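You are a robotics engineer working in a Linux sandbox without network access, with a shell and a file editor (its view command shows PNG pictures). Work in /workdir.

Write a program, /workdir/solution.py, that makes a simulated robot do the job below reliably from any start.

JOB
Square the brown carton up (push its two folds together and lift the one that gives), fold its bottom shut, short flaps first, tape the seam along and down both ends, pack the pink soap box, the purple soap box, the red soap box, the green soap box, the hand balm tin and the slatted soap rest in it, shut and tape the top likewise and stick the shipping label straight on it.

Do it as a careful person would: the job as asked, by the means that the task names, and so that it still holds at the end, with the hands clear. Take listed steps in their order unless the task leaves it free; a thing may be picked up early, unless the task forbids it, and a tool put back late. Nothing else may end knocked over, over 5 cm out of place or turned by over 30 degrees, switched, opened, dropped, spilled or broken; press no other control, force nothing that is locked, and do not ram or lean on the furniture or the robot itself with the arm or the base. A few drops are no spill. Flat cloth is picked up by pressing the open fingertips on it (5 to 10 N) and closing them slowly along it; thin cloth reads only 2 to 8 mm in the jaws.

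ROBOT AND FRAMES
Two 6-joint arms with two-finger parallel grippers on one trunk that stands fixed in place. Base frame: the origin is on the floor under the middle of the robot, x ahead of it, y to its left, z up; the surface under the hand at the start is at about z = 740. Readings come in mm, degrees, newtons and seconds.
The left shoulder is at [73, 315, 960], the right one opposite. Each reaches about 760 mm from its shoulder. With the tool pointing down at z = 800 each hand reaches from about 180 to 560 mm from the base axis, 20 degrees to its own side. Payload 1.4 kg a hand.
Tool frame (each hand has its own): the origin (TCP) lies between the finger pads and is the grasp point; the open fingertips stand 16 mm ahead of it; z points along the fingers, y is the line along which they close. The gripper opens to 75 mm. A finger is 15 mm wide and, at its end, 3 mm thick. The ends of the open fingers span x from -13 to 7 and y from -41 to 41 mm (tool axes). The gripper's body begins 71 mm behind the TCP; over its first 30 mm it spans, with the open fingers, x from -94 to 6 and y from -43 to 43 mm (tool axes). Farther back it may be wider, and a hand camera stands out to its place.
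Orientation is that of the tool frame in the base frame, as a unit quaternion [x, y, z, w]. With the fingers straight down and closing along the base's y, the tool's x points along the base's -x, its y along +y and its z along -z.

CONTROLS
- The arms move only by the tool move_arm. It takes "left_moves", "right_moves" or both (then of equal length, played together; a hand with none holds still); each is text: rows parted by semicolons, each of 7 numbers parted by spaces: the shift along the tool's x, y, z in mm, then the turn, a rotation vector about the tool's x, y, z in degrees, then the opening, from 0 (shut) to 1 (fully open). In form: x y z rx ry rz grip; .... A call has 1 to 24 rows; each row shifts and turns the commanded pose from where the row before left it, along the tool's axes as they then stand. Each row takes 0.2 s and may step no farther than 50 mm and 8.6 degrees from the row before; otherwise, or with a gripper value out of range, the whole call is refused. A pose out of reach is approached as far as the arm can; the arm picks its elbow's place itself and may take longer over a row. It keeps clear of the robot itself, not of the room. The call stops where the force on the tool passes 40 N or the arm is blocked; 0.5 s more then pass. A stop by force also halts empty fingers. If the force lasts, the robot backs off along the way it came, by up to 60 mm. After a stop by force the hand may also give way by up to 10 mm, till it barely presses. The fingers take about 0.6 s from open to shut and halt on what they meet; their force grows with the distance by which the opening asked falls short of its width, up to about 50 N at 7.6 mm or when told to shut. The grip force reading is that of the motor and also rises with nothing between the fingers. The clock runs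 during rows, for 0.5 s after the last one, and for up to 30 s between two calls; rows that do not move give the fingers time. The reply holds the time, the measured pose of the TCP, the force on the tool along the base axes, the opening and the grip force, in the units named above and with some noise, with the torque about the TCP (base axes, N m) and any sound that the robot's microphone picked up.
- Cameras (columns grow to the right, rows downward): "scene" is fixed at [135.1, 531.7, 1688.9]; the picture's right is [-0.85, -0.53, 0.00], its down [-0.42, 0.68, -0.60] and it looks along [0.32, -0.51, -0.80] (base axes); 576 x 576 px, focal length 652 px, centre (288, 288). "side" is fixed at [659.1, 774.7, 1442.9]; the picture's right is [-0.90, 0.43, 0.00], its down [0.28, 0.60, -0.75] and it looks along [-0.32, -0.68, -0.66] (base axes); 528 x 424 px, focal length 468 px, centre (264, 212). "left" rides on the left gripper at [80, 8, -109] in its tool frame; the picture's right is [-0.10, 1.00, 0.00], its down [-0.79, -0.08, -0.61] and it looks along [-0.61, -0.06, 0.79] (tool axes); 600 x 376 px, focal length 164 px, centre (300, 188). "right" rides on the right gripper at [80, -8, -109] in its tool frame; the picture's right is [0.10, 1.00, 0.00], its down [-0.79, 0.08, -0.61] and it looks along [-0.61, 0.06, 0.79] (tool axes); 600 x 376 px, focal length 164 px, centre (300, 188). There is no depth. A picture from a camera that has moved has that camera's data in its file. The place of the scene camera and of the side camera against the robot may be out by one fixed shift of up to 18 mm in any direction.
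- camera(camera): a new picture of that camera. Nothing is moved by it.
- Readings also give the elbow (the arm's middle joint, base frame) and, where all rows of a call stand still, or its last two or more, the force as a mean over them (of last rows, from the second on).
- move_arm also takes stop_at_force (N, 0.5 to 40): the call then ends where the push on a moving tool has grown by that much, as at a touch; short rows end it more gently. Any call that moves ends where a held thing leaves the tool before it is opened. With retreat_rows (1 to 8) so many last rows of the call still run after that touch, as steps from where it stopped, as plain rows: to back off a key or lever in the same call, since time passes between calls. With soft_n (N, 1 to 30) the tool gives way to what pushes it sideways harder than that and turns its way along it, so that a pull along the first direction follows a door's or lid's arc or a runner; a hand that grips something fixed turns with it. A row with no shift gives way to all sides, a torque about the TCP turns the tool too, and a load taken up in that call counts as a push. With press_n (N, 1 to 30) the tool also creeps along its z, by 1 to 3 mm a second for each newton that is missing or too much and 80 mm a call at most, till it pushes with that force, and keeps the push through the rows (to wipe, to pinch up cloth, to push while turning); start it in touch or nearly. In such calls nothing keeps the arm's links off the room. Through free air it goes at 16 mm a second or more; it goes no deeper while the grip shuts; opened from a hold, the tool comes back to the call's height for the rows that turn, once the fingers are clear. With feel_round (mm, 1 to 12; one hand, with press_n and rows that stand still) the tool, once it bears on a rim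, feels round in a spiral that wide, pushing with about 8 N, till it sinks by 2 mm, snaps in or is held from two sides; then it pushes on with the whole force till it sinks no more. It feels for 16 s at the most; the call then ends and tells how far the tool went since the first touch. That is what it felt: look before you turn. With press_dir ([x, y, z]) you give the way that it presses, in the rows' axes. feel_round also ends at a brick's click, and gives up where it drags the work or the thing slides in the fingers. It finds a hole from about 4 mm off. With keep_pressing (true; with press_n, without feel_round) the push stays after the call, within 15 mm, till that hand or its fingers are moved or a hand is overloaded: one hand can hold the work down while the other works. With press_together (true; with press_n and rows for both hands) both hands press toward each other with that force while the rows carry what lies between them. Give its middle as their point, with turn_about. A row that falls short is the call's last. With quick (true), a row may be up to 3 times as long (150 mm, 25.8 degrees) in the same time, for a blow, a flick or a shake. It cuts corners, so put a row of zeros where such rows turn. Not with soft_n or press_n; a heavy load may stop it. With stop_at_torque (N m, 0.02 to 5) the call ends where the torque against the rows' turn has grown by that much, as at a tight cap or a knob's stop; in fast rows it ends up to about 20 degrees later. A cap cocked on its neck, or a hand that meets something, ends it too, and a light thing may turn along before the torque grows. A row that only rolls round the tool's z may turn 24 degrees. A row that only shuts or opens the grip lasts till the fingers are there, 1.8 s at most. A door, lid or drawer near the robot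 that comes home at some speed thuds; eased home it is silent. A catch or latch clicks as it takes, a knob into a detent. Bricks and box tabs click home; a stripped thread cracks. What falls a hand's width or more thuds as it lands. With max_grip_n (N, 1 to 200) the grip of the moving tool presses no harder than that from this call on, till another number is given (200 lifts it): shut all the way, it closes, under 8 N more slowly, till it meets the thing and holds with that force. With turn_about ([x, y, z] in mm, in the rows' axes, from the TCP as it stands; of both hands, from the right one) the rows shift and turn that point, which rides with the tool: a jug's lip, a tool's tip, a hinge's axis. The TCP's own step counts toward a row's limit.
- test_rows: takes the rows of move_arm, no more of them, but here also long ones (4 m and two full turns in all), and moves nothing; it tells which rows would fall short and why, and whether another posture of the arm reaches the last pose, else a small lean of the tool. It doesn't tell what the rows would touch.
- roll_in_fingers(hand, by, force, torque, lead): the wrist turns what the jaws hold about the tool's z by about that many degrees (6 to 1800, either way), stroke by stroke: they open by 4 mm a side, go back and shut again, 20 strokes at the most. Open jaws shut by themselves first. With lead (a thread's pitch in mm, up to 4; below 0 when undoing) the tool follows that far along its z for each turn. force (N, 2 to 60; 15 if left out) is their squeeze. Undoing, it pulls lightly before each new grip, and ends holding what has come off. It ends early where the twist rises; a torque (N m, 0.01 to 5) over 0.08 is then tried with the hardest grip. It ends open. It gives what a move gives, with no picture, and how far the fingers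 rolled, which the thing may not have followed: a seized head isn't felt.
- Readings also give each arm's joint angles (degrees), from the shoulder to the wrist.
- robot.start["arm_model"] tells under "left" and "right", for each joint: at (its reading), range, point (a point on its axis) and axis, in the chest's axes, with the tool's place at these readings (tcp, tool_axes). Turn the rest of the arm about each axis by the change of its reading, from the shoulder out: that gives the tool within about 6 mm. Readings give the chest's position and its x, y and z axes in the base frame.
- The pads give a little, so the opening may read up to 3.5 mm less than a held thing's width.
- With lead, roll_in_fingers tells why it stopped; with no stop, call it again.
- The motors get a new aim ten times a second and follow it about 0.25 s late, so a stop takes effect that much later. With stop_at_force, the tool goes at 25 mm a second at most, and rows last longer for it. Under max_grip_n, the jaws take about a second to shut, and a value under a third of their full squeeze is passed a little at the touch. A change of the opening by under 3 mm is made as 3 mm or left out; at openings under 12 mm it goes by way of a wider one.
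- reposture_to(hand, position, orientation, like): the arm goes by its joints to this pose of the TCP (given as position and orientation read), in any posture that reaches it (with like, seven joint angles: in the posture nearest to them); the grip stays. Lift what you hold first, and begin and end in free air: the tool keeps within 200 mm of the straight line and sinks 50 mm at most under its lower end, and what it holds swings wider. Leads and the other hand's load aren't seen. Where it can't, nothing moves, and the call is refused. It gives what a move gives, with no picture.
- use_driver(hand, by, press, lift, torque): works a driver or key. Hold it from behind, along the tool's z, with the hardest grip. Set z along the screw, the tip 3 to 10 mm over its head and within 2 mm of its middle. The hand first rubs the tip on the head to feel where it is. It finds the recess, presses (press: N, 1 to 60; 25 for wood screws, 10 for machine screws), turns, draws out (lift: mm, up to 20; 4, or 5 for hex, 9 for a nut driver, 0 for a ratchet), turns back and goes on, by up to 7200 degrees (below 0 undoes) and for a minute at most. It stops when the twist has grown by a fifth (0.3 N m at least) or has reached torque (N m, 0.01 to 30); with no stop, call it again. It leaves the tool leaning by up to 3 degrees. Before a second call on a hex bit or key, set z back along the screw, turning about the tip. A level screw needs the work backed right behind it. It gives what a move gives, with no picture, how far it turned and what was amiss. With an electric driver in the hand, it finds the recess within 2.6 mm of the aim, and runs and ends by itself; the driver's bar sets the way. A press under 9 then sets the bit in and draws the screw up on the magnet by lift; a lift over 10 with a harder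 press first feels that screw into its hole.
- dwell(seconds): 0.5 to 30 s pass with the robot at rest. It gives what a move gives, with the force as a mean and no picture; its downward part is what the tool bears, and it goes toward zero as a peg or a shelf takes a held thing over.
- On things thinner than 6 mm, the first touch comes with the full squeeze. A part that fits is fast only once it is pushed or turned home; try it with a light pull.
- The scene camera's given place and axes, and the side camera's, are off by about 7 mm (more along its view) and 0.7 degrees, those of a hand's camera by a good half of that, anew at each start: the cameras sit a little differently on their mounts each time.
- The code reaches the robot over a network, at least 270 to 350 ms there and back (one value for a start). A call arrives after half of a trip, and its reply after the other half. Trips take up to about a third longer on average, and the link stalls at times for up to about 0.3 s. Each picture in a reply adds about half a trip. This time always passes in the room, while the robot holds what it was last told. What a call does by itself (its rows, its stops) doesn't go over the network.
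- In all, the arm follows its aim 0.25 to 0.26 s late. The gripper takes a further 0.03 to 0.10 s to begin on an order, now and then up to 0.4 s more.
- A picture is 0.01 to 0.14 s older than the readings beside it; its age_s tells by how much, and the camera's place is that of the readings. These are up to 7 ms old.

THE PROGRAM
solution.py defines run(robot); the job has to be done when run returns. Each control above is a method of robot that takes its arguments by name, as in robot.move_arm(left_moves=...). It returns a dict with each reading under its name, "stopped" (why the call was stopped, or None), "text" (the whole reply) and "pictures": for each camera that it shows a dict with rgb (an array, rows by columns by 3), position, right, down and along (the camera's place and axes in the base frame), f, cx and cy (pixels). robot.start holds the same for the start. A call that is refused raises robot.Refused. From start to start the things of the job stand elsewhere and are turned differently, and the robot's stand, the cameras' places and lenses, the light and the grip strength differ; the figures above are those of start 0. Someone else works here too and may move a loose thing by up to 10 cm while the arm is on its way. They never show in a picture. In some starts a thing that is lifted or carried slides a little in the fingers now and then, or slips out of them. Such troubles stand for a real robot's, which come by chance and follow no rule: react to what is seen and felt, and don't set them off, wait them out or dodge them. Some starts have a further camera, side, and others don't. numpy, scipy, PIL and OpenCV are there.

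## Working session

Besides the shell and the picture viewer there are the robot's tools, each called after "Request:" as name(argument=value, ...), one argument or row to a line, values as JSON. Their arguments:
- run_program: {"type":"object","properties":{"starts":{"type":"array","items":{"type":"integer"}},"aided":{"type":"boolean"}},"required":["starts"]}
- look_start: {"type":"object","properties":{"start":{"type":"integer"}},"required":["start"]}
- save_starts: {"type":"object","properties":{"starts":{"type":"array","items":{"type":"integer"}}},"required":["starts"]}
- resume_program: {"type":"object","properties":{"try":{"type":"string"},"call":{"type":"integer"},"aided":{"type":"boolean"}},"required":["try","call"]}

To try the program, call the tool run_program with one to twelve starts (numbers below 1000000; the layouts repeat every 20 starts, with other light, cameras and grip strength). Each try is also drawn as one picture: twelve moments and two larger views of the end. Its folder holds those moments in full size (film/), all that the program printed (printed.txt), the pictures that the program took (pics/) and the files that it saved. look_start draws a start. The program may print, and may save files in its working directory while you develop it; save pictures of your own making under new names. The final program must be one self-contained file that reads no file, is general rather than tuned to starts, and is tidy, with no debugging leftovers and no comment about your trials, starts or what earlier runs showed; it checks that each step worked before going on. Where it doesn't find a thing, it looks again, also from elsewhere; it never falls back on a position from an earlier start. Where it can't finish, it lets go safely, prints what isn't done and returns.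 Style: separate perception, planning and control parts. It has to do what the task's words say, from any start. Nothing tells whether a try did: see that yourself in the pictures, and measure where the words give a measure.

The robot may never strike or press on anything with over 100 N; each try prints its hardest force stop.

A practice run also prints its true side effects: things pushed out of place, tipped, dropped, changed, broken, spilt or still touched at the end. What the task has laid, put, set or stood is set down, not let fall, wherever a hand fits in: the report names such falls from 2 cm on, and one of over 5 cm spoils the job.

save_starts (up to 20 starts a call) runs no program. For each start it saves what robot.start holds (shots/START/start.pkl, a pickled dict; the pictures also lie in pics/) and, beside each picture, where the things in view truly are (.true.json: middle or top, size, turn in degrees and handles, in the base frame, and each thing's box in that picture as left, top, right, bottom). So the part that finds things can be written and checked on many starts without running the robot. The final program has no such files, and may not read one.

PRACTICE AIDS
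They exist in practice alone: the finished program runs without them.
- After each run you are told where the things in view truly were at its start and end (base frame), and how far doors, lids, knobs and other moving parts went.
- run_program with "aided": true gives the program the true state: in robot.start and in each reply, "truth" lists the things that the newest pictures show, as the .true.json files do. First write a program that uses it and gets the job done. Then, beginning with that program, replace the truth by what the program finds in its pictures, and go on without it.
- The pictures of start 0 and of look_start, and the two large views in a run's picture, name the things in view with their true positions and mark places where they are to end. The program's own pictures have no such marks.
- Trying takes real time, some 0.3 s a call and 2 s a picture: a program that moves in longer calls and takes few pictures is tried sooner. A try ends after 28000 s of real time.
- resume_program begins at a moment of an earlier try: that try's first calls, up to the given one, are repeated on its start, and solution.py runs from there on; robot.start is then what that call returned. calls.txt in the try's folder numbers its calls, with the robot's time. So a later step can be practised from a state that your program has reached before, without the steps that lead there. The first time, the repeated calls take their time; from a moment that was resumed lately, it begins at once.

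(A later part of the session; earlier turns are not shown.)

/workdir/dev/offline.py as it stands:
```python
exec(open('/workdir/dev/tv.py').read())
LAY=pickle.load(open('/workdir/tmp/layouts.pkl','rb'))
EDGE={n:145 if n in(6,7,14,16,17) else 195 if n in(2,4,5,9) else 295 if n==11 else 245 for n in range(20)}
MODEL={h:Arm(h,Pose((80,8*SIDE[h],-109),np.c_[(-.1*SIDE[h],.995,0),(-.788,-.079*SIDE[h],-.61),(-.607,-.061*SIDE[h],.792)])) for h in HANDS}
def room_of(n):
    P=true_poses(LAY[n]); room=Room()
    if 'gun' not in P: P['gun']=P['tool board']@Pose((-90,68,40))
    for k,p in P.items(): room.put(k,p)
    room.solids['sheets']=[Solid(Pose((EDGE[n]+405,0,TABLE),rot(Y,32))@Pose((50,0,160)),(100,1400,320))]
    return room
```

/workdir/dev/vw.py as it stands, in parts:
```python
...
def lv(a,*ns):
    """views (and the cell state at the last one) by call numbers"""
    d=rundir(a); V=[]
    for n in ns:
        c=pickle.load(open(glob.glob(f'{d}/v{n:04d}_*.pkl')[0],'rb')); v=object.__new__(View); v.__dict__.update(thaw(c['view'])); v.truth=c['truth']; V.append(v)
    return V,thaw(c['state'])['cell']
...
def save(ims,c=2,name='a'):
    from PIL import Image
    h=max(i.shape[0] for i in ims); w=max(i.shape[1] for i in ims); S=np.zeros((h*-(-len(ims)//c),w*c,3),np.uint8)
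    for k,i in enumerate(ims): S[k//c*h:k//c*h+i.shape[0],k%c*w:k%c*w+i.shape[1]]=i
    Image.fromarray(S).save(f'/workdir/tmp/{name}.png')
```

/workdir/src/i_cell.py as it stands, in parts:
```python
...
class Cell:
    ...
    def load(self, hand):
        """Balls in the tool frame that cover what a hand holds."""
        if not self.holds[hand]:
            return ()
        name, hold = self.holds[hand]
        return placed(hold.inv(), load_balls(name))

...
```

```bash
cd /workdir; ls; wc -l src/* solution.py
```

```text
__pycache__
base.py
dev
dr
dry.py
exp.py
exp0.py
kin.py
lg
lib1.py
mk
old
pics
rs
runs
sh
shots
solution.py
src
start0
tmp
tools.py
   106 src/a_geometry.py
   147 src/b_arm.py
   252 src/c_things.py
   270 src/d_vision.py
   181 src/e_find.py
    52 src/f_plan.py
   465 src/g_poses.py
   117 src/h_arms.py
   180 src/i_cell.py
   320 src/j_steps.py
   403 src/k_steps.py
   100 src/m_run.py
   127 src/y_dev.py
  2721 solution.py
  5441 total
```

```bash
cd /workdir; ./lg 91 130 "== 22" | grep -v "^ standing\|TRUE  " | head -150
```

```text
#### 091_start130
== 22 tape_seam [484] t=924.8 real 1193
 gun (362,-359,-92.7) z40 up1 sure 0.78 err [-1.3 1.3 1.3] z40
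 [494] TRUE (422,22,71.1) z52 up[57 -0 -0] flaps 51 51 87 87 shear 89.9
 [495] seen [13.8 -156.8 35.9] sure 0.47 roller [2.3 -154.4 43.1] true [10.8 -152.9 39.3] handle in hand [4.5 2.3 0.4] F [-1.7 2 -5 ] w21.7
 holds at [2.7 68.2 -6.1]
 [499] TRUE shut (422,23,71.0) z52 up[57 0 0] flaps 90 90 90 90 shear None
 [501] [-150 -43 0 0 0] roller [0.9 -146.2 -40.6] true [-0.4 -144.6 -37.8] handle in hand [-2.5 0.5 4.4] F [0.5 0.5 -2.6] w21.7
 [503] [-129 -43 0 6.5 0 ] roller [3.4 -124.7 -44 ] true [-2.2 -131.7 -41.6] handle in hand [-2.9 4.3 6.4] F [1.5 -8.8 -3 ] w21.7
 [505] [-129 -15 0 5 2] roller [3 -126.6 -14.4] true [-1.5 -130.3 -12.5] handle in hand [-2 3.1 6.5] F [0.5 -3.1 -5.3] w21.7
 [507] [-128 8 0 1.2 2 ] roller [-1.2 -121.1 8.2] true [-3 -121.1 11.4] handle in hand [-3 1.5 4.9] F [0.1 -0.7 -4 ] w21.7
 [509] [-125 18 0 1 2] roller [1 -114.8 19.4] true [-1.7 -113.8 21.7] handle in hand [-2.1 0.7 4.6] F [2.2 -3.7 -3 ] w21.7
 [511] [-104 15 0 1.5 -3 ] roller [-5.5 -85.7 11 ] true [-8.1 -86.2 14.8] handle in hand [-3.6 1.7 4.4] F [-1.7 0.7 -0.3] w21.7
 [513] [-65 14 1 1.5 -8 ] roller [-0.4 -52.2 9.3] true [-2.6 -54.3 15.1] handle in hand [-5.9 1.3 4.1] F [1.5 -3.2 4.2] w21.7
 [515] [-34 14 3 1.5 -8 ] roller [-0.2 -22.5 9.6] true [-1.7 -23 15.1] handle in hand [-5.3 1.7 4.6] F [1.5 -3.6 4.7] w21.7
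 [520] [5 14 17 1.5 -8 ] roller [5.5 13.8 10.4] true [3.6 11.6 16 ] handle in hand [-5.1 1.1 3.7] F [1 -1.8 4.5] w21.7
 [522] [45 14 30 1.5 -8 ] roller [2.5 52.2 10.9] true [0.2 51.7 15.8] handle in hand [-4.3 1.3 3.1] F [2.1 -2.6 4 ] w21.7
 [524] [90 14 42 1.5 -8 ] roller [0.2 97 11.4] true [-0.9 97.5 15.8] handle in hand [-4 0.6 3.3] F [-1.8 -1.2 5.6] w21.7
 [526] [122 13 43 1.5 -3 ] roller [-8.3 137.8 -1 ] true [-8.4 143.4 -1.6] handle in hand [-3 -3.4 2.5] F [0.1 -1.3 -5 ] w21.7
 [528] [118 -18 49 -3 -2] roller [-7 115.7 -22 ] true [-6.2 123.9 -23.6] handle in hand [-4.8 -4.6 3.1] F [0.8 2.6 -2.8] w21.7
 [530] [115 -43 50 -5 -1.5] roller [1.1 115 -44.1] true [1.8 123.7 -44.4] handle in hand [-6.2 -4.4 3.1] F [-0.2 3.8 -2.3] w21.7
 TEXT[531] ['heard: snap']
 [532] [115 -45 36 -4 0] roller [4.7 115.6 -40.8] true [5.4 126.2 -42.4] handle in hand [-4.4 -5.8 3.5] F [2.1 5.7 -5.1] w21.7
 [534] [150 -43 25 0 0] roller [3.3 148.1 -37.8] true [1.2 155.2 -38.2] handle in hand [-2.4 -4 3.3] F [0.9 -1 -6.3] w21.7
 tight from right carton -3 bring_gun
 gun (356,-352,-91.3) z40 up1 sure 0.82 err [-2 0.5 1.7] z40
 [547] TRUE (422,23,71.0) z52 up[57 0 0] flaps 90 90 90 90 shear 89.9
 tape [40 39 40 41 42 42 43 43 43 44 44 45 45]
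== 23 return_gun [548] t=1039.8 real 1392
 gun (356,-349,-91.4) z40 up1 sure 0.69 err [-1.6 3.1 1.6] z40
 gun (401,-351,-0.2) z40 up1 sure 0.47 err [-8.9 2.7 -0.2] z29
 gun (403,-355,1.4) z40 up1 sure 0.39 err [-7.1 -0.8 1.4] z29
 gun (401,-351,-0.2) z40 up1 sure 0.47 err [-8.9 2.7 -0.2] z29
!! [560] Trouble("the gun isn't where it was") ['return_gun:2138', 'lay_gun:2124']
 [561] TRUE trouble (422,23,71.0) z52 up[57 0 0.1] flaps 90 90 90 90 shear None
 gun (401,-353,0.2) z40 up1 sure 0.34 err [-9.1 0.6 0.2] z29
 gun (401,-353,0.3) z40 up1 sure 0.32 err [-8.7 0.5 0.3] z29
 gun (404,-354,1.4) z40 up1 sure 0.41 err [-5.9 0.2 1.4] z29
 gun (403,-351,0.2) z40 up1 sure 0.49 err [-6.6 3.1 0.2] z29
 gun (401,-358,-2.9) z40 up1 sure 0.39 err [-9.2 -4.3 -2.9] z29
 gun (504,-210,-90.0) z40 up1 sure 0.39 err [94 144.2 90 ] z29
!! [569] Trouble("the gun can't be found") ['look_for_thing:1713']
 [570] TRUE trouble (422,23,71.0) z52 up[57 0 0.1] flaps ? 90 ? 90 shear None
 gun (400,-354,0.1) z40 up1 sure 0.36 err [-9.6 0.4 0.1] z29
 gun (402,-354,0.2) z40 up1 sure 0.35 err [-8.4 0.4 0.2] z29
 gun (404,-354,1.4) z40 up1 sure 0.47 err [-5.6 -0.1 1.4] z29
 gun (404,-351,-0.0) z40 up1 sure 0.50 err [-6.4 3 -0 ] z29
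 gun (403,-357,-1.7) z40 up1 sure 0.36 err [-6.7 -3.5 -1.7] z29
 gun (483,-215,-80.4) z40 up1 sure 0.38 err [73.1 138.8 -80.4] z29
!! [577] Trouble("the gun can't be found") ['look_for_thing:1713']
 [578] TRUE trouble (422,23,71.0) z52 up[57 0 0.1] flaps ? 90 ? 90 shear None
 gun (401,-353,0.1) z40 up1 sure 0.34 err [-9.5 0.8 0.1] z29
 gun (404,-357,2.3) z40 up1 sure 0.31 err [-5.9 -3.2 2.3] z29
 gun (403,-351,0.0) z40 up1 sure 0.53 err [-6.6 3.3 0 ] z29
 gun (404,-354,1.5) z40 up1 sure 0.46 err [-5.9 0.1 1.5] z29
 gun (404,-361,0.4) z40 up1 sure 0.41 err [-5.8 -7.5 0.4] z29
 gun (484,-214,-80.8) z40 up1 sure 0.41 err [74.5 139.7 -80.8] z29
!! [585] Trouble("the gun can't be found") ['look_for_thing:1713']
 [586] TRUE trouble (422,23,71.0) z52 up[57 0 0.1] flaps ? 90 ? 90 shear None
 gun (405,-354,0.5) z40 up1 sure 0.35 err [-5.3 0.4 0.5] z29
 gun (403,-354,0.3) z40 up1 sure 0.36 err [-7.2 0.4 0.3] z29
 gun (405,-354,1.4) z40 up1 sure 0.47 err [-5.1 -0.2 1.4] z29
 gun (404,-351,0.1) z40 up1 sure 0.51 err [-5.8 2.8 0.1] z29
 gun (401,-358,-2.9) z40 up1 sure 0.42 err [-8.9 -4.1 -2.9] z29
 gun (483,-216,-79.9) z40 up1 sure 0.39 err [72.6 137.8 -79.9] z29
!! [593] Trouble("the gun can't be found") ['look_for_thing:1713']
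 [594] TRUE trouble (422,23,71.0) z52 up[57 0 0.1] flaps ? 90 ? 90 shear None
!! GAVE UP
```

```bash
cd /workdir; cat src/k_steps.py | sed -n 1,215p
```

```text
def take_gun(cell, hold):
    arms, cell.sought = cell.arms, "gun"
    near = (cell.room.poses["gun"] @ hold).shifted(50 * Z)
    cell.travel("right", near.shifted(60 * Z), 65)
    cell.confirm("gun", cell.finder("gun"), ["right"])
    gun = cell.room.poses["gun"]
    lower_fingers(arms, "right", gun @ hold, 45)
    cell.pinch("right", "gun's handle", HANDLE_WIDTH - 4.5, HANDLE_WIDTH + 2)
    hold = Pose(gun.inv().apply(arms.pose("right").p) * (1, 0, 1), hold.R)
    cell.hold("right", "gun", hold)
    arms.go("right", [with_gun(gun.shifted(up * Z), hold) for up in (0, 30, 110)], step=22)


def lower_fingers(arms, hand, grasp, height):
    """Lowers open fingers round a thing, making up for what the soft arm misses just above it."""
    arms.go(hand, grasp.shifted(height * Z), step=20)
    aim = grasp.shifted(grasp.p + height * Z - arms.pose(hand).p)
    arms.go(hand, [aim.shifted(height * Z), aim], stop_at_force=10)
    if arms.pose(hand).p[2] > grasp.p[2] + 7:
        raise Trouble("the fingers came down on something")


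def bring_gun(cell, gun):
    cell.travel("right", gun @ cell.holds["right"][1])


def lay_gun(cell, gun):
    arms, (_, hold) = cell.arms, cell.holds["right"]
    bring_gun(cell, gun.shifted(110 * Z))
    arms.go("right", with_gun(gun.shifted(15 * Z), hold), step=25)
    arms.go("right", [with_gun(gun, hold), gun @ hold], step=7)
    cell.release("right", 65, gun)
    arms.go("right", (gun @ hold).shifted(110 * Z))
    cell.confirm("gun", cell.finder("gun"), ["right"])


def fetch_gun(cell):
    """Lays the gun crosswise on its board, where the hand can take it head down."""
    place, ease = cell.plan.regrasp_place()
    log("   regrasp at", fp(place), f"{ease:.2f}")  #DEV
    take_gun(cell, CARRY_HOLD)
    lay_gun(cell, place)


def return_gun(cell):
    if apart(cell.room.poses["gun"], cell.gun_home) > 25:
        take_gun(cell, CARRY_HOLD)
        lay_gun(cell, cell.gun_home)


TAIL = 43.0  # how far the tape goes down each end


class Roller:
    """Leads the gun's roller over the carton, and steers it back whenever it has left the seam.
    A point of its way is (y, height over the top, tilt, push along the seam, push upward)."""

    def __init__(self, cell):
        self.cell, self.aside, self.higher = cell, 0.0, 0.0

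    def run(self, *way, step=8.0):
        """Gives the y and the height that the roller has got to."""
        arms, carton, (_, hold) = self.cell.arms, self.cell.carton, self.cell.holds["right"]
        arms.go("right", [with_gun(gun_on(carton, y, height + self.higher, tilt, self.aside), hold,
                                   carton.place.R @ (0, ahead, up)) for y, height, tilt, ahead, up in way], step=step, turn=4)
        astray, y, height = (carton.place.inv() @ arms.pose("right") @ hold.inv()).apply(ROLLER)
        self.aside = float(np.clip(self.aside - 0.7 * astray, -15, 15))
        log_gun(self.cell, np.array(way[-1]))  #DEV
        return y, height - carton.top

    def hover(self, y, height):
        self.higher += height - self.run((y, height, 0, 0, 0), step=20)[1]

    def urge(self, point, nudge, arrived):
        """Runs to the point, and on by nudges (y, height) till the roller, which trails far behind, has arrived."""
        for count in range(5):
            if arrived(*self.run(vec(*point) + count * vec(*nudge, 0, 0, 0))):
                return
        raise Trouble("the roller is stuck")


def hold_flaps_shut(cell):
    carton = cell.carton
    cell.travel("left", astride_seam(carton, 90), 72)
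    cell.arms.go("left", [astride_seam(carton, *press) for press in ((50, 0), (25, 10), (0, 18))], step=10)
    cell.arms.go("left", astride_seam(carton, 0, 24), 35)
    log("   holds at", carton.place.inv().apply(cell.arms.pose("left")(7, 0, FINGERTIP)) - carton.top * Z); truth(cell, "shut")  #DEV


def start_tape(arms, roller):
    """Presses the tape's end on the wall and rolls upward, till the tape is heard coming off the roll."""
    for push in (6.5, 8.5, 10.5):
        roller.hover(-150, -TAIL)
        roller.run((-150, -TAIL, 0, 0, 0), (-129, -TAIL, 0, 0, 0), (-129, -TAIL, 0, push, 0))
        arms.heard.clear()
        roller.run((-129, -23, 0, push - 0.5, 2), (-129, -15, 0, 5, 2), step=6)
        if arms.heard[-1:] == ["rip"]:
            return
        roller.run((-150, -15, 0, 0, 0))
    raise Trouble("the tape doesn't stick")


def tape_over_top(cell, roller):
    """Round the first edge and along the seam. The left hand makes way once the tape holds the flaps."""
    arms, carton = cell.arms, cell.carton
    roller.run((-129, -3, 0, 2.5, 2), (-128, 8, 0, 1.2, 2))
    roller.urge((-125, 18, 0, 1, 2), (0, 6), lambda y, height: height > 13)
    roller.urge((-104, 15, 0, 1.5, -3), (8, 1), lambda y, height: y > -108)
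    roller.run((-90, 14, 0, 1.5, -8), (-65, 14, 1, 1.5, -8), step=10)
    roller.urge((-34, 14, 3, 1.5, -8), (8, 0), lambda y, height: y > -45)
    arms.go("left", [astride_seam(carton, 0), astride_seam(carton, 30)], step=15)
    arms.go("left", beside_seam(carton, 30), 0)
    arms.go("left", [beside_seam(carton, 0), beside_seam(carton, 0, 22)], step=10)
    for y, tilt in ((5, 17), (45, 30), (90, 42)):
        roller.run((y, 14, tilt, 1.5, -8), step=12)


def tape_down_end(arms, roller):
    """Round the last edge and down the wall, with the gun tilted so far that its blade stays clear."""
    roller.higher = 0.0
    roller.urge((122, 13, 43, 1.5, -3), (7, 0), lambda y, height: y > 127 or height < 3)
    _, height = roller.run((126, -6, 45, 0, -2), (118, -18, 49, -3, -2))
    if height > -5 or "snap" in arms.heard:
        raise Trouble("the tape didn't get round the last edge")
    roller.higher = max(0.0, -19 - height)
    arms.heard.clear()
    roller.urge((115, -TAIL, 50, -5, -1.5), (0, -4), lambda y, height: height < 4 - TAIL)
    if height > 10 - TAIL and ("snap" in arms.heard or "rip" not in arms.heard):
        raise Trouble("the tape didn't go down the end in one strip")


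def cut_tape(arms, roller):
    """Tips the gun back till its blade meets the wall, and takes it away."""
    for tilt, push in ((36, 4), (29, 5), (22, 6)):
        if arms.heard[-1:] != ["snap"]:
            roller.run((115, -TAIL - 2, tilt, -push, 0))
    roller.run((150, -TAIL, 25, 0, 0), step=25)


def sight_gun(cell):
    """Holds the gun up at the start of the seam, and sees with the other hand how it sits in the fingers."""
    arms, (_, hold) = cell.arms, cell.holds["right"]
    for _ in range(2):
        gun = gun_on(cell.carton, -154, 42, 0)
        bring_gun(cell, gun)
        cell.travel("left", cell.plan.look_pose("left", gun(170, 0, 0), 290, 15, cell.balls("right"),
                                                80 - cell.carton.place.yaw, 75), 0)
        (view,) = cell.confirm("carton", cell.note_standing, ["left"])
        seen, sure = find_held_gun(view, arms.pose("right") @ hold.inv(), hold.p, cell.carton)
        log_gun(cell, f"seen {cell.carton.place.shifted(Z * cell.carton.top).inv().apply(seen.apply(ROLLER))} sure {sure:.2f}")  #DEV
        if sure < 0.25:
            raise Trouble("the gun can't be made out in the fingers")
        hold = seen.inv() @ arms.pose("right")
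        cell.hold("right", "gun", hold)
        if apart(seen, gun) < 30:
            return


def run_tape(cell):
    arms, roller = cell.arms, Roller(cell)
    take_gun(cell, TAPING_HOLD)
    sight_gun(cell)
    hold_flaps_shut(cell)
    start_tape(arms, roller)
    arms.heard.clear()
    tape_over_top(cell, roller)
    tape_down_end(arms, roller)
    cut_tape(arms, roller)
    cell.carton.taped = True
    arms.go("left", [beside_seam(cell.carton, 0), beside_seam(cell.carton, 45)], step=25)
    cell.set_standing(cell.carton.at(flaps=SHUT))
    cell.park("left")
    lay_gun(cell, cell.room.poses["gun"])


def tape_seam(cell):
    """Runs one strip of tape up one end, along the seam and down the other end, while the left hand holds the flaps."""
    if not cell.carton.taped:
        run_tape(cell)
    views = cell.look_at_carton()
    log("   tape", np.round(tape_contrast(views, cell.carton) * 100))  #DEV
    if min(cell.carton.flaps[:2]) < 72 or tape_contrast(views, cell.carton).min() < 0.15:
        cell.carton.taped = False
        raise Trouble("the tape doesn't cover the seam")


def roll_over(cell, turned):
    """Clamps the carton between two fingertips and rolls it a quarter turn, so that it stands like turned."""
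    def clamp(axes, gap=0.0, force=0.0, **pace):
        cell.arms.move({hand: [clamping(hand, axis, gap, force) for axis in axes] for hand in HANDS}, **pace)

    turned = turned.at(cell.plan.turning_place(cell.carton, turned))
    log("   turning place", fp(turned.place))  #DEV
    for hand in HANDS:
        cell.travel(hand, clamping(hand, quarter_turn(cell.carton, turned)[0].shifted(40 * Z), 50), 0)
    cell.confirm("carton", cell.note_standing, HANDS)
    way = quarter_turn(cell.carton, turned)
    unturned = cell.carton.at(turned.place @ Pose(Y * (70 - cell.carton.hangs_from[0])))
    cell.carton_may_be = [turned, unturned]
    clamp(way[:1], gap=20)
    for force in (0, 8):
        clamp(way[:1], force=force, step=10)
    log("   clamped", *[way[0].inv().apply(cell.arms.tip(hand)) for hand in HANDS]); truth(cell, "clamped")  #DEV
    clamp(way[1:-1], force=8, step=11)
    log("   turned", *[way[-1].inv().apply(cell.arms.tip(hand)) for hand in HANDS]); truth(cell, "turned")  #DEV
    clamp(way[-1:], force=8, step=6)
    for gap in (3, 25):
        clamp(way[-1:], gap, step=10)
    clamp([way[-1].shifted(40 * Z)], 50)
    cell.set_standing(turned)
    cell.look_at_carton(unturned)
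    if type(cell.carton) is not type(turned):
        raise Trouble("the carton didn't roll over")
```

```bash
cd /workdir; ls runs/091_start130 runs/091_start130/film | head -80; python3 dev/rec.py 91_130 548 562 r; ./lg 91 130 | grep -n "board\|tools\|feeder\|gun (" | head -30
```

```text
runs/091_start130:
calls.txt
ck_00_94.3.pkl
ck_01_160.2.pkl
ck_02_191.1.pkl
ck_03_226.4.pkl
ck_04_263.0.pkl
ck_05_296.3.pkl
ck_06_331.3.pkl
ck_07_356.3.pkl
ck_08_483.4.pkl
ck_09_514.9.pkl
ck_10_546.6.pkl
ck_11_575.3.pkl
ck_12_589.5.pkl
ck_13_626.2.pkl
ck_14_662.0.pkl
ck_15_696.2.pkl
ck_16_731.9.pkl
ck_17_762.8.pkl
ck_18_795.1.pkl
ck_19_852.6.pkl
ck_20_890.3.pkl
ck_21_924.8.pkl
ck_22_1039.8.pkl
film
film.png
log.txt
pics
printed.txt
rec.pkl
s0055_45.jpg
s0060_up.jpg
s0063_held.jpg
s0067_over.jpg
s0079_pinched.jpg
s0081_hanging.jpg
s0118_t45.jpg
s0121_t60.jpg
s0137_carried.jpg
s0140_t35.jpg
s0196_shut.jpg
s0254_clamped.jpg
s0256_turned.jpg
s0273_clamped.jpg
s0275_turned.jpg
s0292_carried.jpg
s0428_bar.jpg
s0434_t45.jpg
s0438_t60.jpg
s0454_carried.jpg
s0457_t35.jpg
s0499_shut.jpg
s0561_trouble.jpg
s0570_trouble.jpg
s0578_trouble.jpg
s0586_trouble.jpg
s0594_trouble.jpg
solution.py
v0003_r.pkl
v0005_r.pkl
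v0007_r.pkl
v0009_r.pkl
v0011_r.pkl
v0013_r.pkl
v0016_r.pkl
v0020_l.pkl
v0022_l.pkl
v0024_l.pkl
v0026_l.pkl
v0028_l.pkl
v0030_l.pkl
v0033_l.pkl
v0039_l.pkl
v0040_r.pkl
v0071_l.pkl
v0072_r.pkl
v0076_l.pkl
v0087_l.pkl
v0088_r.pkl
548 r t1039.8 [372.1 -52.7 267.5] aim+ [-0.6 -1.1  2.4] F [-0.1  0.9  0. ] w 0.0 
549 r t1043.7 [ 354.8 -369.6  127.4] aim+ [ 0.6 -1.8  2.7] F [-2.5  0.1 -0.1] w 65.4 
551 r t1045.9 [ 355.7 -367.4   63.6] aim+ [ 0.1 -1.4  1.5] F [ 0.7 -0.2  1.1] w 65.4 
552 r t1048.8 [ 355.2 -369.3   19.5] aim+ [ 0.8 -1.   2. ] F [-0.2  0.4  1.4] w 65.4 
553 r t1050.2 [ 355.1 -369.6   19.2] aim+ [ 0.8 -0.7  2.3] F [ 0.7 -0.3  1.2] w 21.7 
554 r t1052.5 [ 354.1 -368.8  127.7] aim+ [ 4.5 -5.4  3. ] F [ 0.8  0.1 -5.3] w 21.7 
555 r t1057.0 [ 435.9 -350.6  129.1] aim+ [ 5.2 -0.5  3. ] F [-3.7  0.8 -5.3] w 21.7 
556 r t1058.7 [ 435.3 -348.4   34.1] aim+ [ 6.8 -2.8  2.8] F [ 0.2 -0.7 -3.6] w 21.7 
557 r t1060.5 [ 428.8 -349.1   16. ] aim+ [ 5.4 -2.2  3.2] F [ 1.1 -0.8 -4.7] w 21.7 
558 r t1061.8 [ 433.6 -348.9   16.3] aim+ [ 0.6 -2.3  2.9] F [ 1.7 -0.6 -0.4] w 65.0 
559 r t1063.2 [ 434.4 -350.5  124.5] aim+ [-0.2 -0.8  4.6] F [-0.3  0.5 -1.8] w 65.0 
562 r t1068.3 [ 434.8 -350.7  125.1] aim+ [-0.6 -0.6  4.1] F [ 0.6  0.7 -0.5] w 65.0 
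4: gun (414,-351,-0.2) err [-1.4 0.8 0.8] feeder (544,-474,-1.5) err [2.4 0.1 -0.5] carton (404,24,0.0) err [-2.5 1.6 0 ]
70: gun (415,-349,-0.9) z40 up1 sure 0.69 err [0.2 3 0.1] z40
71: gun (370,-360,-94.9) z40 up1 sure 0.75 err [-1.7 3.3 1.1] z40
73: gun (370,-361,-94.4) z40 up1 sure 0.78 err [-2.3 1.7 1.6] z40
97: gun (362,-360,-93.0) z40 up1 sure 0.77 err [-1.3 0.1 1 ] z40
199: gun (362,-359,-92.7) z40 up1 sure 0.78 err [-1.3 1.3 1.3] z40
223: gun (356,-352,-91.3) z40 up1 sure 0.82 err [-2 0.5 1.7] z40
228: gun (356,-349,-91.4) z40 up1 sure 0.69 err [-1.6 3.1 1.6] z40
229: gun (401,-351,-0.2) z40 up1 sure 0.47 err [-8.9 2.7 -0.2] z29
230: gun (403,-355,1.4) z40 up1 sure 0.39 err [-7.1 -0.8 1.4] z29
231: gun (401,-351,-0.2) z40 up1 sure 0.47 err [-8.9 2.7 -0.2] z29
234: gun (401,-353,0.2) z40 up1 sure 0.34 err [-9.1 0.6 0.2] z29
235: gun (401,-353,0.3) z40 up1 sure 0.32 err [-8.7 0.5 0.3] z29
236: gun (404,-354,1.4) z40 up1 sure 0.41 err [-5.9 0.2 1.4] z29
237: gun (403,-351,0.2) z40 up1 sure 0.49 err [-6.6 3.1 0.2] z29
238: gun (401,-358,-2.9) z40 up1 sure 0.39 err [-9.2 -4.3 -2.9] z29
239: gun (504,-210,-90.0) z40 up1 sure 0.39 err [94 144.2 90 ] z29
242: gun (400,-354,0.1) z40 up1 sure 0.36 err [-9.6 0.4 0.1] z29
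243: gun (402,-354,0.2) z40 up1 sure 0.35 err [-8.4 0.4 0.2] z29
244: gun (404,-354,1.4) z40 up1 sure 0.47 err [-5.6 -0.1 1.4] z29
245: gun (404,-351,-0.0) z40 up1 sure 0.50 err [-6.4 3 -0 ] z29
246: gun (403,-357,-1.7) z40 up1 sure 0.36 err [-6.7 -3.5 -1.7] z29
247: gun (483,-215,-80.4) z40 up1 sure 0.38 err [73.1 138.8 -80.4] z29
250: gun (401,-353,0.1) z40 up1 sure 0.34 err [-9.5 0.8 0.1] z29
251: gun (404,-357,2.3) z40 up1 sure 0.31 err [-5.9 -3.2 2.3] z29
252: gun (403,-351,0.0) z40 up1 sure 0.53 err [-6.6 3.3 0 ] z29
253: gun (404,-354,1.5) z40 up1 sure 0.46 err [-5.9 0.1 1.5] z29
254: gun (404,-361,0.4) z40 up1 sure 0.41 err [-5.8 -7.5 0.4] z29
255: gun (484,-214,-80.8) z40 up1 sure 0.41 err [74.5 139.7 -80.8] z29
258: gun (405,-354,0.5) z40 up1 sure 0.35 err [-5.3 0.4 0.5] z29
```

```bash
cd /workdir; cat > tmp/t.py <<'E'
import pickle,glob,sys
exec(open('/workdir/dev/vw.py').read())
import numpy as np
from PIL import Image
d='runs/091_start130/'
for f in sorted(glob.glob(d+'v0[45]*.pkl')):
    n=int(f.split('/v')[-1][:4])
    if n<480: continue
    v=pickle.load(open(f,'rb'))
    print(f, type(v))
    if n>562: break
ims=[Image.open(d+x) for x in ('s0499_shut.jpg','s0561_trouble.jpg')]
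W=sum(i.width for i in ims); o=Image.new('RGB',(W,ims[0].height)); x=0
for i in ims: o.paste(i,(x,0)); x+=i.width
o.save('tmp/a.png')
E
python3 tmp/t.py; cat dev/vw.py; tail -30 runs/091_start130/printed.txt | cut -c1-300
```

```text
runs/091_start130/v0482_l.pkl <class 'dict'>
runs/091_start130/v0483_r.pkl <class 'dict'>
runs/091_start130/v0486_r.pkl <class 'dict'>
runs/091_start130/v0494_l.pkl <class 'dict'>
runs/091_start130/v0543_r.pkl <class 'dict'>
runs/091_start130/v0546_l.pkl <class 'dict'>
runs/091_start130/v0547_r.pkl <class 'dict'>
runs/091_start130/v0550_r.pkl <class 'dict'>
runs/091_start130/v0560_r.pkl <class 'dict'>
runs/091_start130/v0565_r.pkl <class 'dict'>
"""views saved by a run"""
exec(open('/workdir/dev/rec.py').read().split("if __name__")[0])
def lv(a,*ns):
    """views (and the cell state at the last one) by call numbers"""
    d=rundir(a); V=[]
    for n in ns:
        c=pickle.load(open(glob.glob(f'{d}/v{n:04d}_*.pkl')[0],'rb')); v=object.__new__(View); v.__dict__.update(thaw(c['view'])); v.truth=c['truth']; V.append(v)
    return V,thaw(c['state'])['cell']
def marked(views,fit,s=1.5):
    ims=[cv2.resize(v.rgb,None,fx=s,fy=s,interpolation=cv2.INTER_CUBIC) for v in views]; k=0
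    for i,px,_ in fit.marks:
        for u in px: cv2.circle(ims[i],tuple(np.int32(((u+.5)*s-.5)*16)),18,(0,255,0) if fit.agrees[k] else (255,0,255),-1,cv2.LINE_AA,4); k+=1
    return ims
def save(ims,c=2,name='a'):
    from PIL import Image
    h=max(i.shape[0] for i in ims); w=max(i.shape[1] for i in ims); S=np.zeros((h*-(-len(ims)//c),w*c,3),np.uint8)
    for k,i in enumerate(ims): S[k//c*h:k//c*h+i.shape[0],k%c*w:k%c*w+i.shape[1]]=i
    Image.fromarray(S).save(f'/workdir/tmp/{name}.png')
return gun: the gun isn't where it was
return gun: the gun can't be found
return gun: the gun can't be found
return gun: the gun can't be found
return gun: the gun can't be found
```

View /workdir/tmp/a.png

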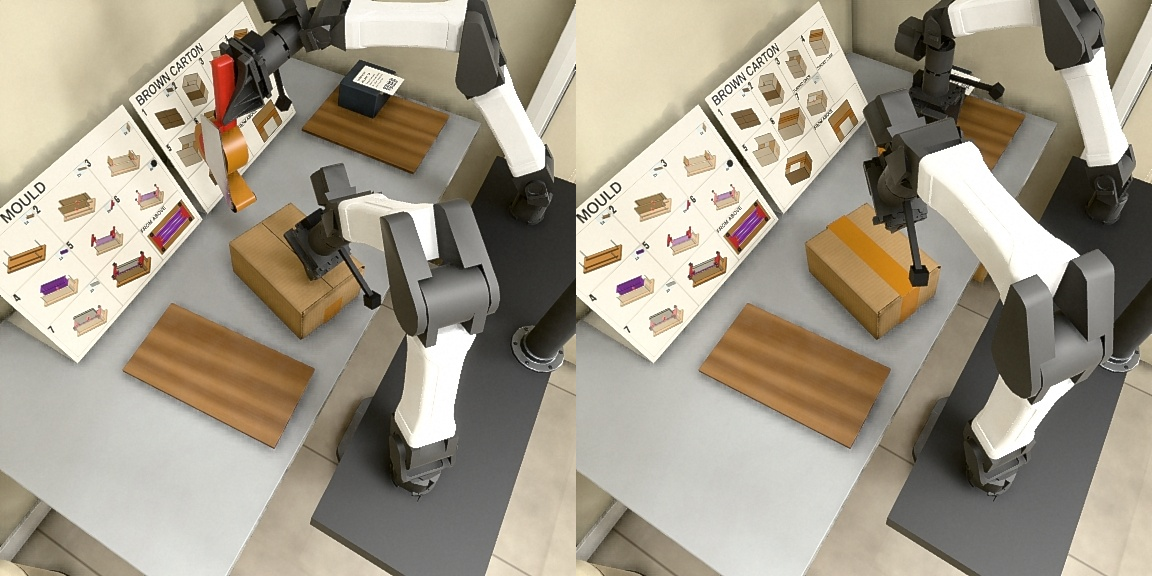

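```bash
cd /workdir; cat > tmp/t.py <<'E'
exec(open('/workdir/dev/vw.py').read())
V,c=lv('91_130',486,543,550,560)
for v in V:
    print([(t.get('name'),t.get('middle',t.get('top')),t.get('turn')) for t in (v.truth or []) if any(k in str(t.get('name')) for k in ('tool','gun','label','feed','disp'))])
save([v.rgb for v in V])
E
python3 tmp/t.py; grep -n "" runs/091_start130/calls.txt | sed -n 548,562p | cut -c1-200
```

```text
548:548 1039.8 s dwell
549:549 1043.7 s move_arm
550:550 1044.0 s camera
551:551 1045.9 s move_arm
552:552 1048.8 s move_arm
553:553 1050.2 s move_arm
554:554 1052.5 s move_arm
555:555 1057.0 s move_arm
556:556 1058.7 s move_arm
557:557 1060.5 s move_arm
558:558 1061.8 s move_arm
559:559 1063.2 s move_arm
560:560 1063.6 s camera
561:561 1064.6 s camera
562:562 1068.3 s move_armTraceback (most recent call last):
  File "/workdir/tmp/t.py", line 4, in <module>
    print([(t.get('name'),t.get('middle',t.get('top')),t.get('turn')) for t in (v.truth or []) if any(k in str(t.get('name')) for k in ('tool','gun','label','feed','disp'))])
                                                                                                  ~~~^^^^^^^^^^^^^^^^^^^^^^^^^^^^^^^^^^^^^^^^^^^^^^^^^^^^^^^^^^^^^^^^^^^^^^^
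  File "/workdir/tmp/t.py", line 4, in <genexpr>
    print([(t.get('name'),t.get('middle',t.get('top')),t.get('turn')) for t in (v.truth or []) if any(k in str(t.get('name')) for k in ('tool','gun','label','feed','disp'))])
                                                                                                               ^^^^^
AttributeError: 'str' object has no attribute 'get'
```

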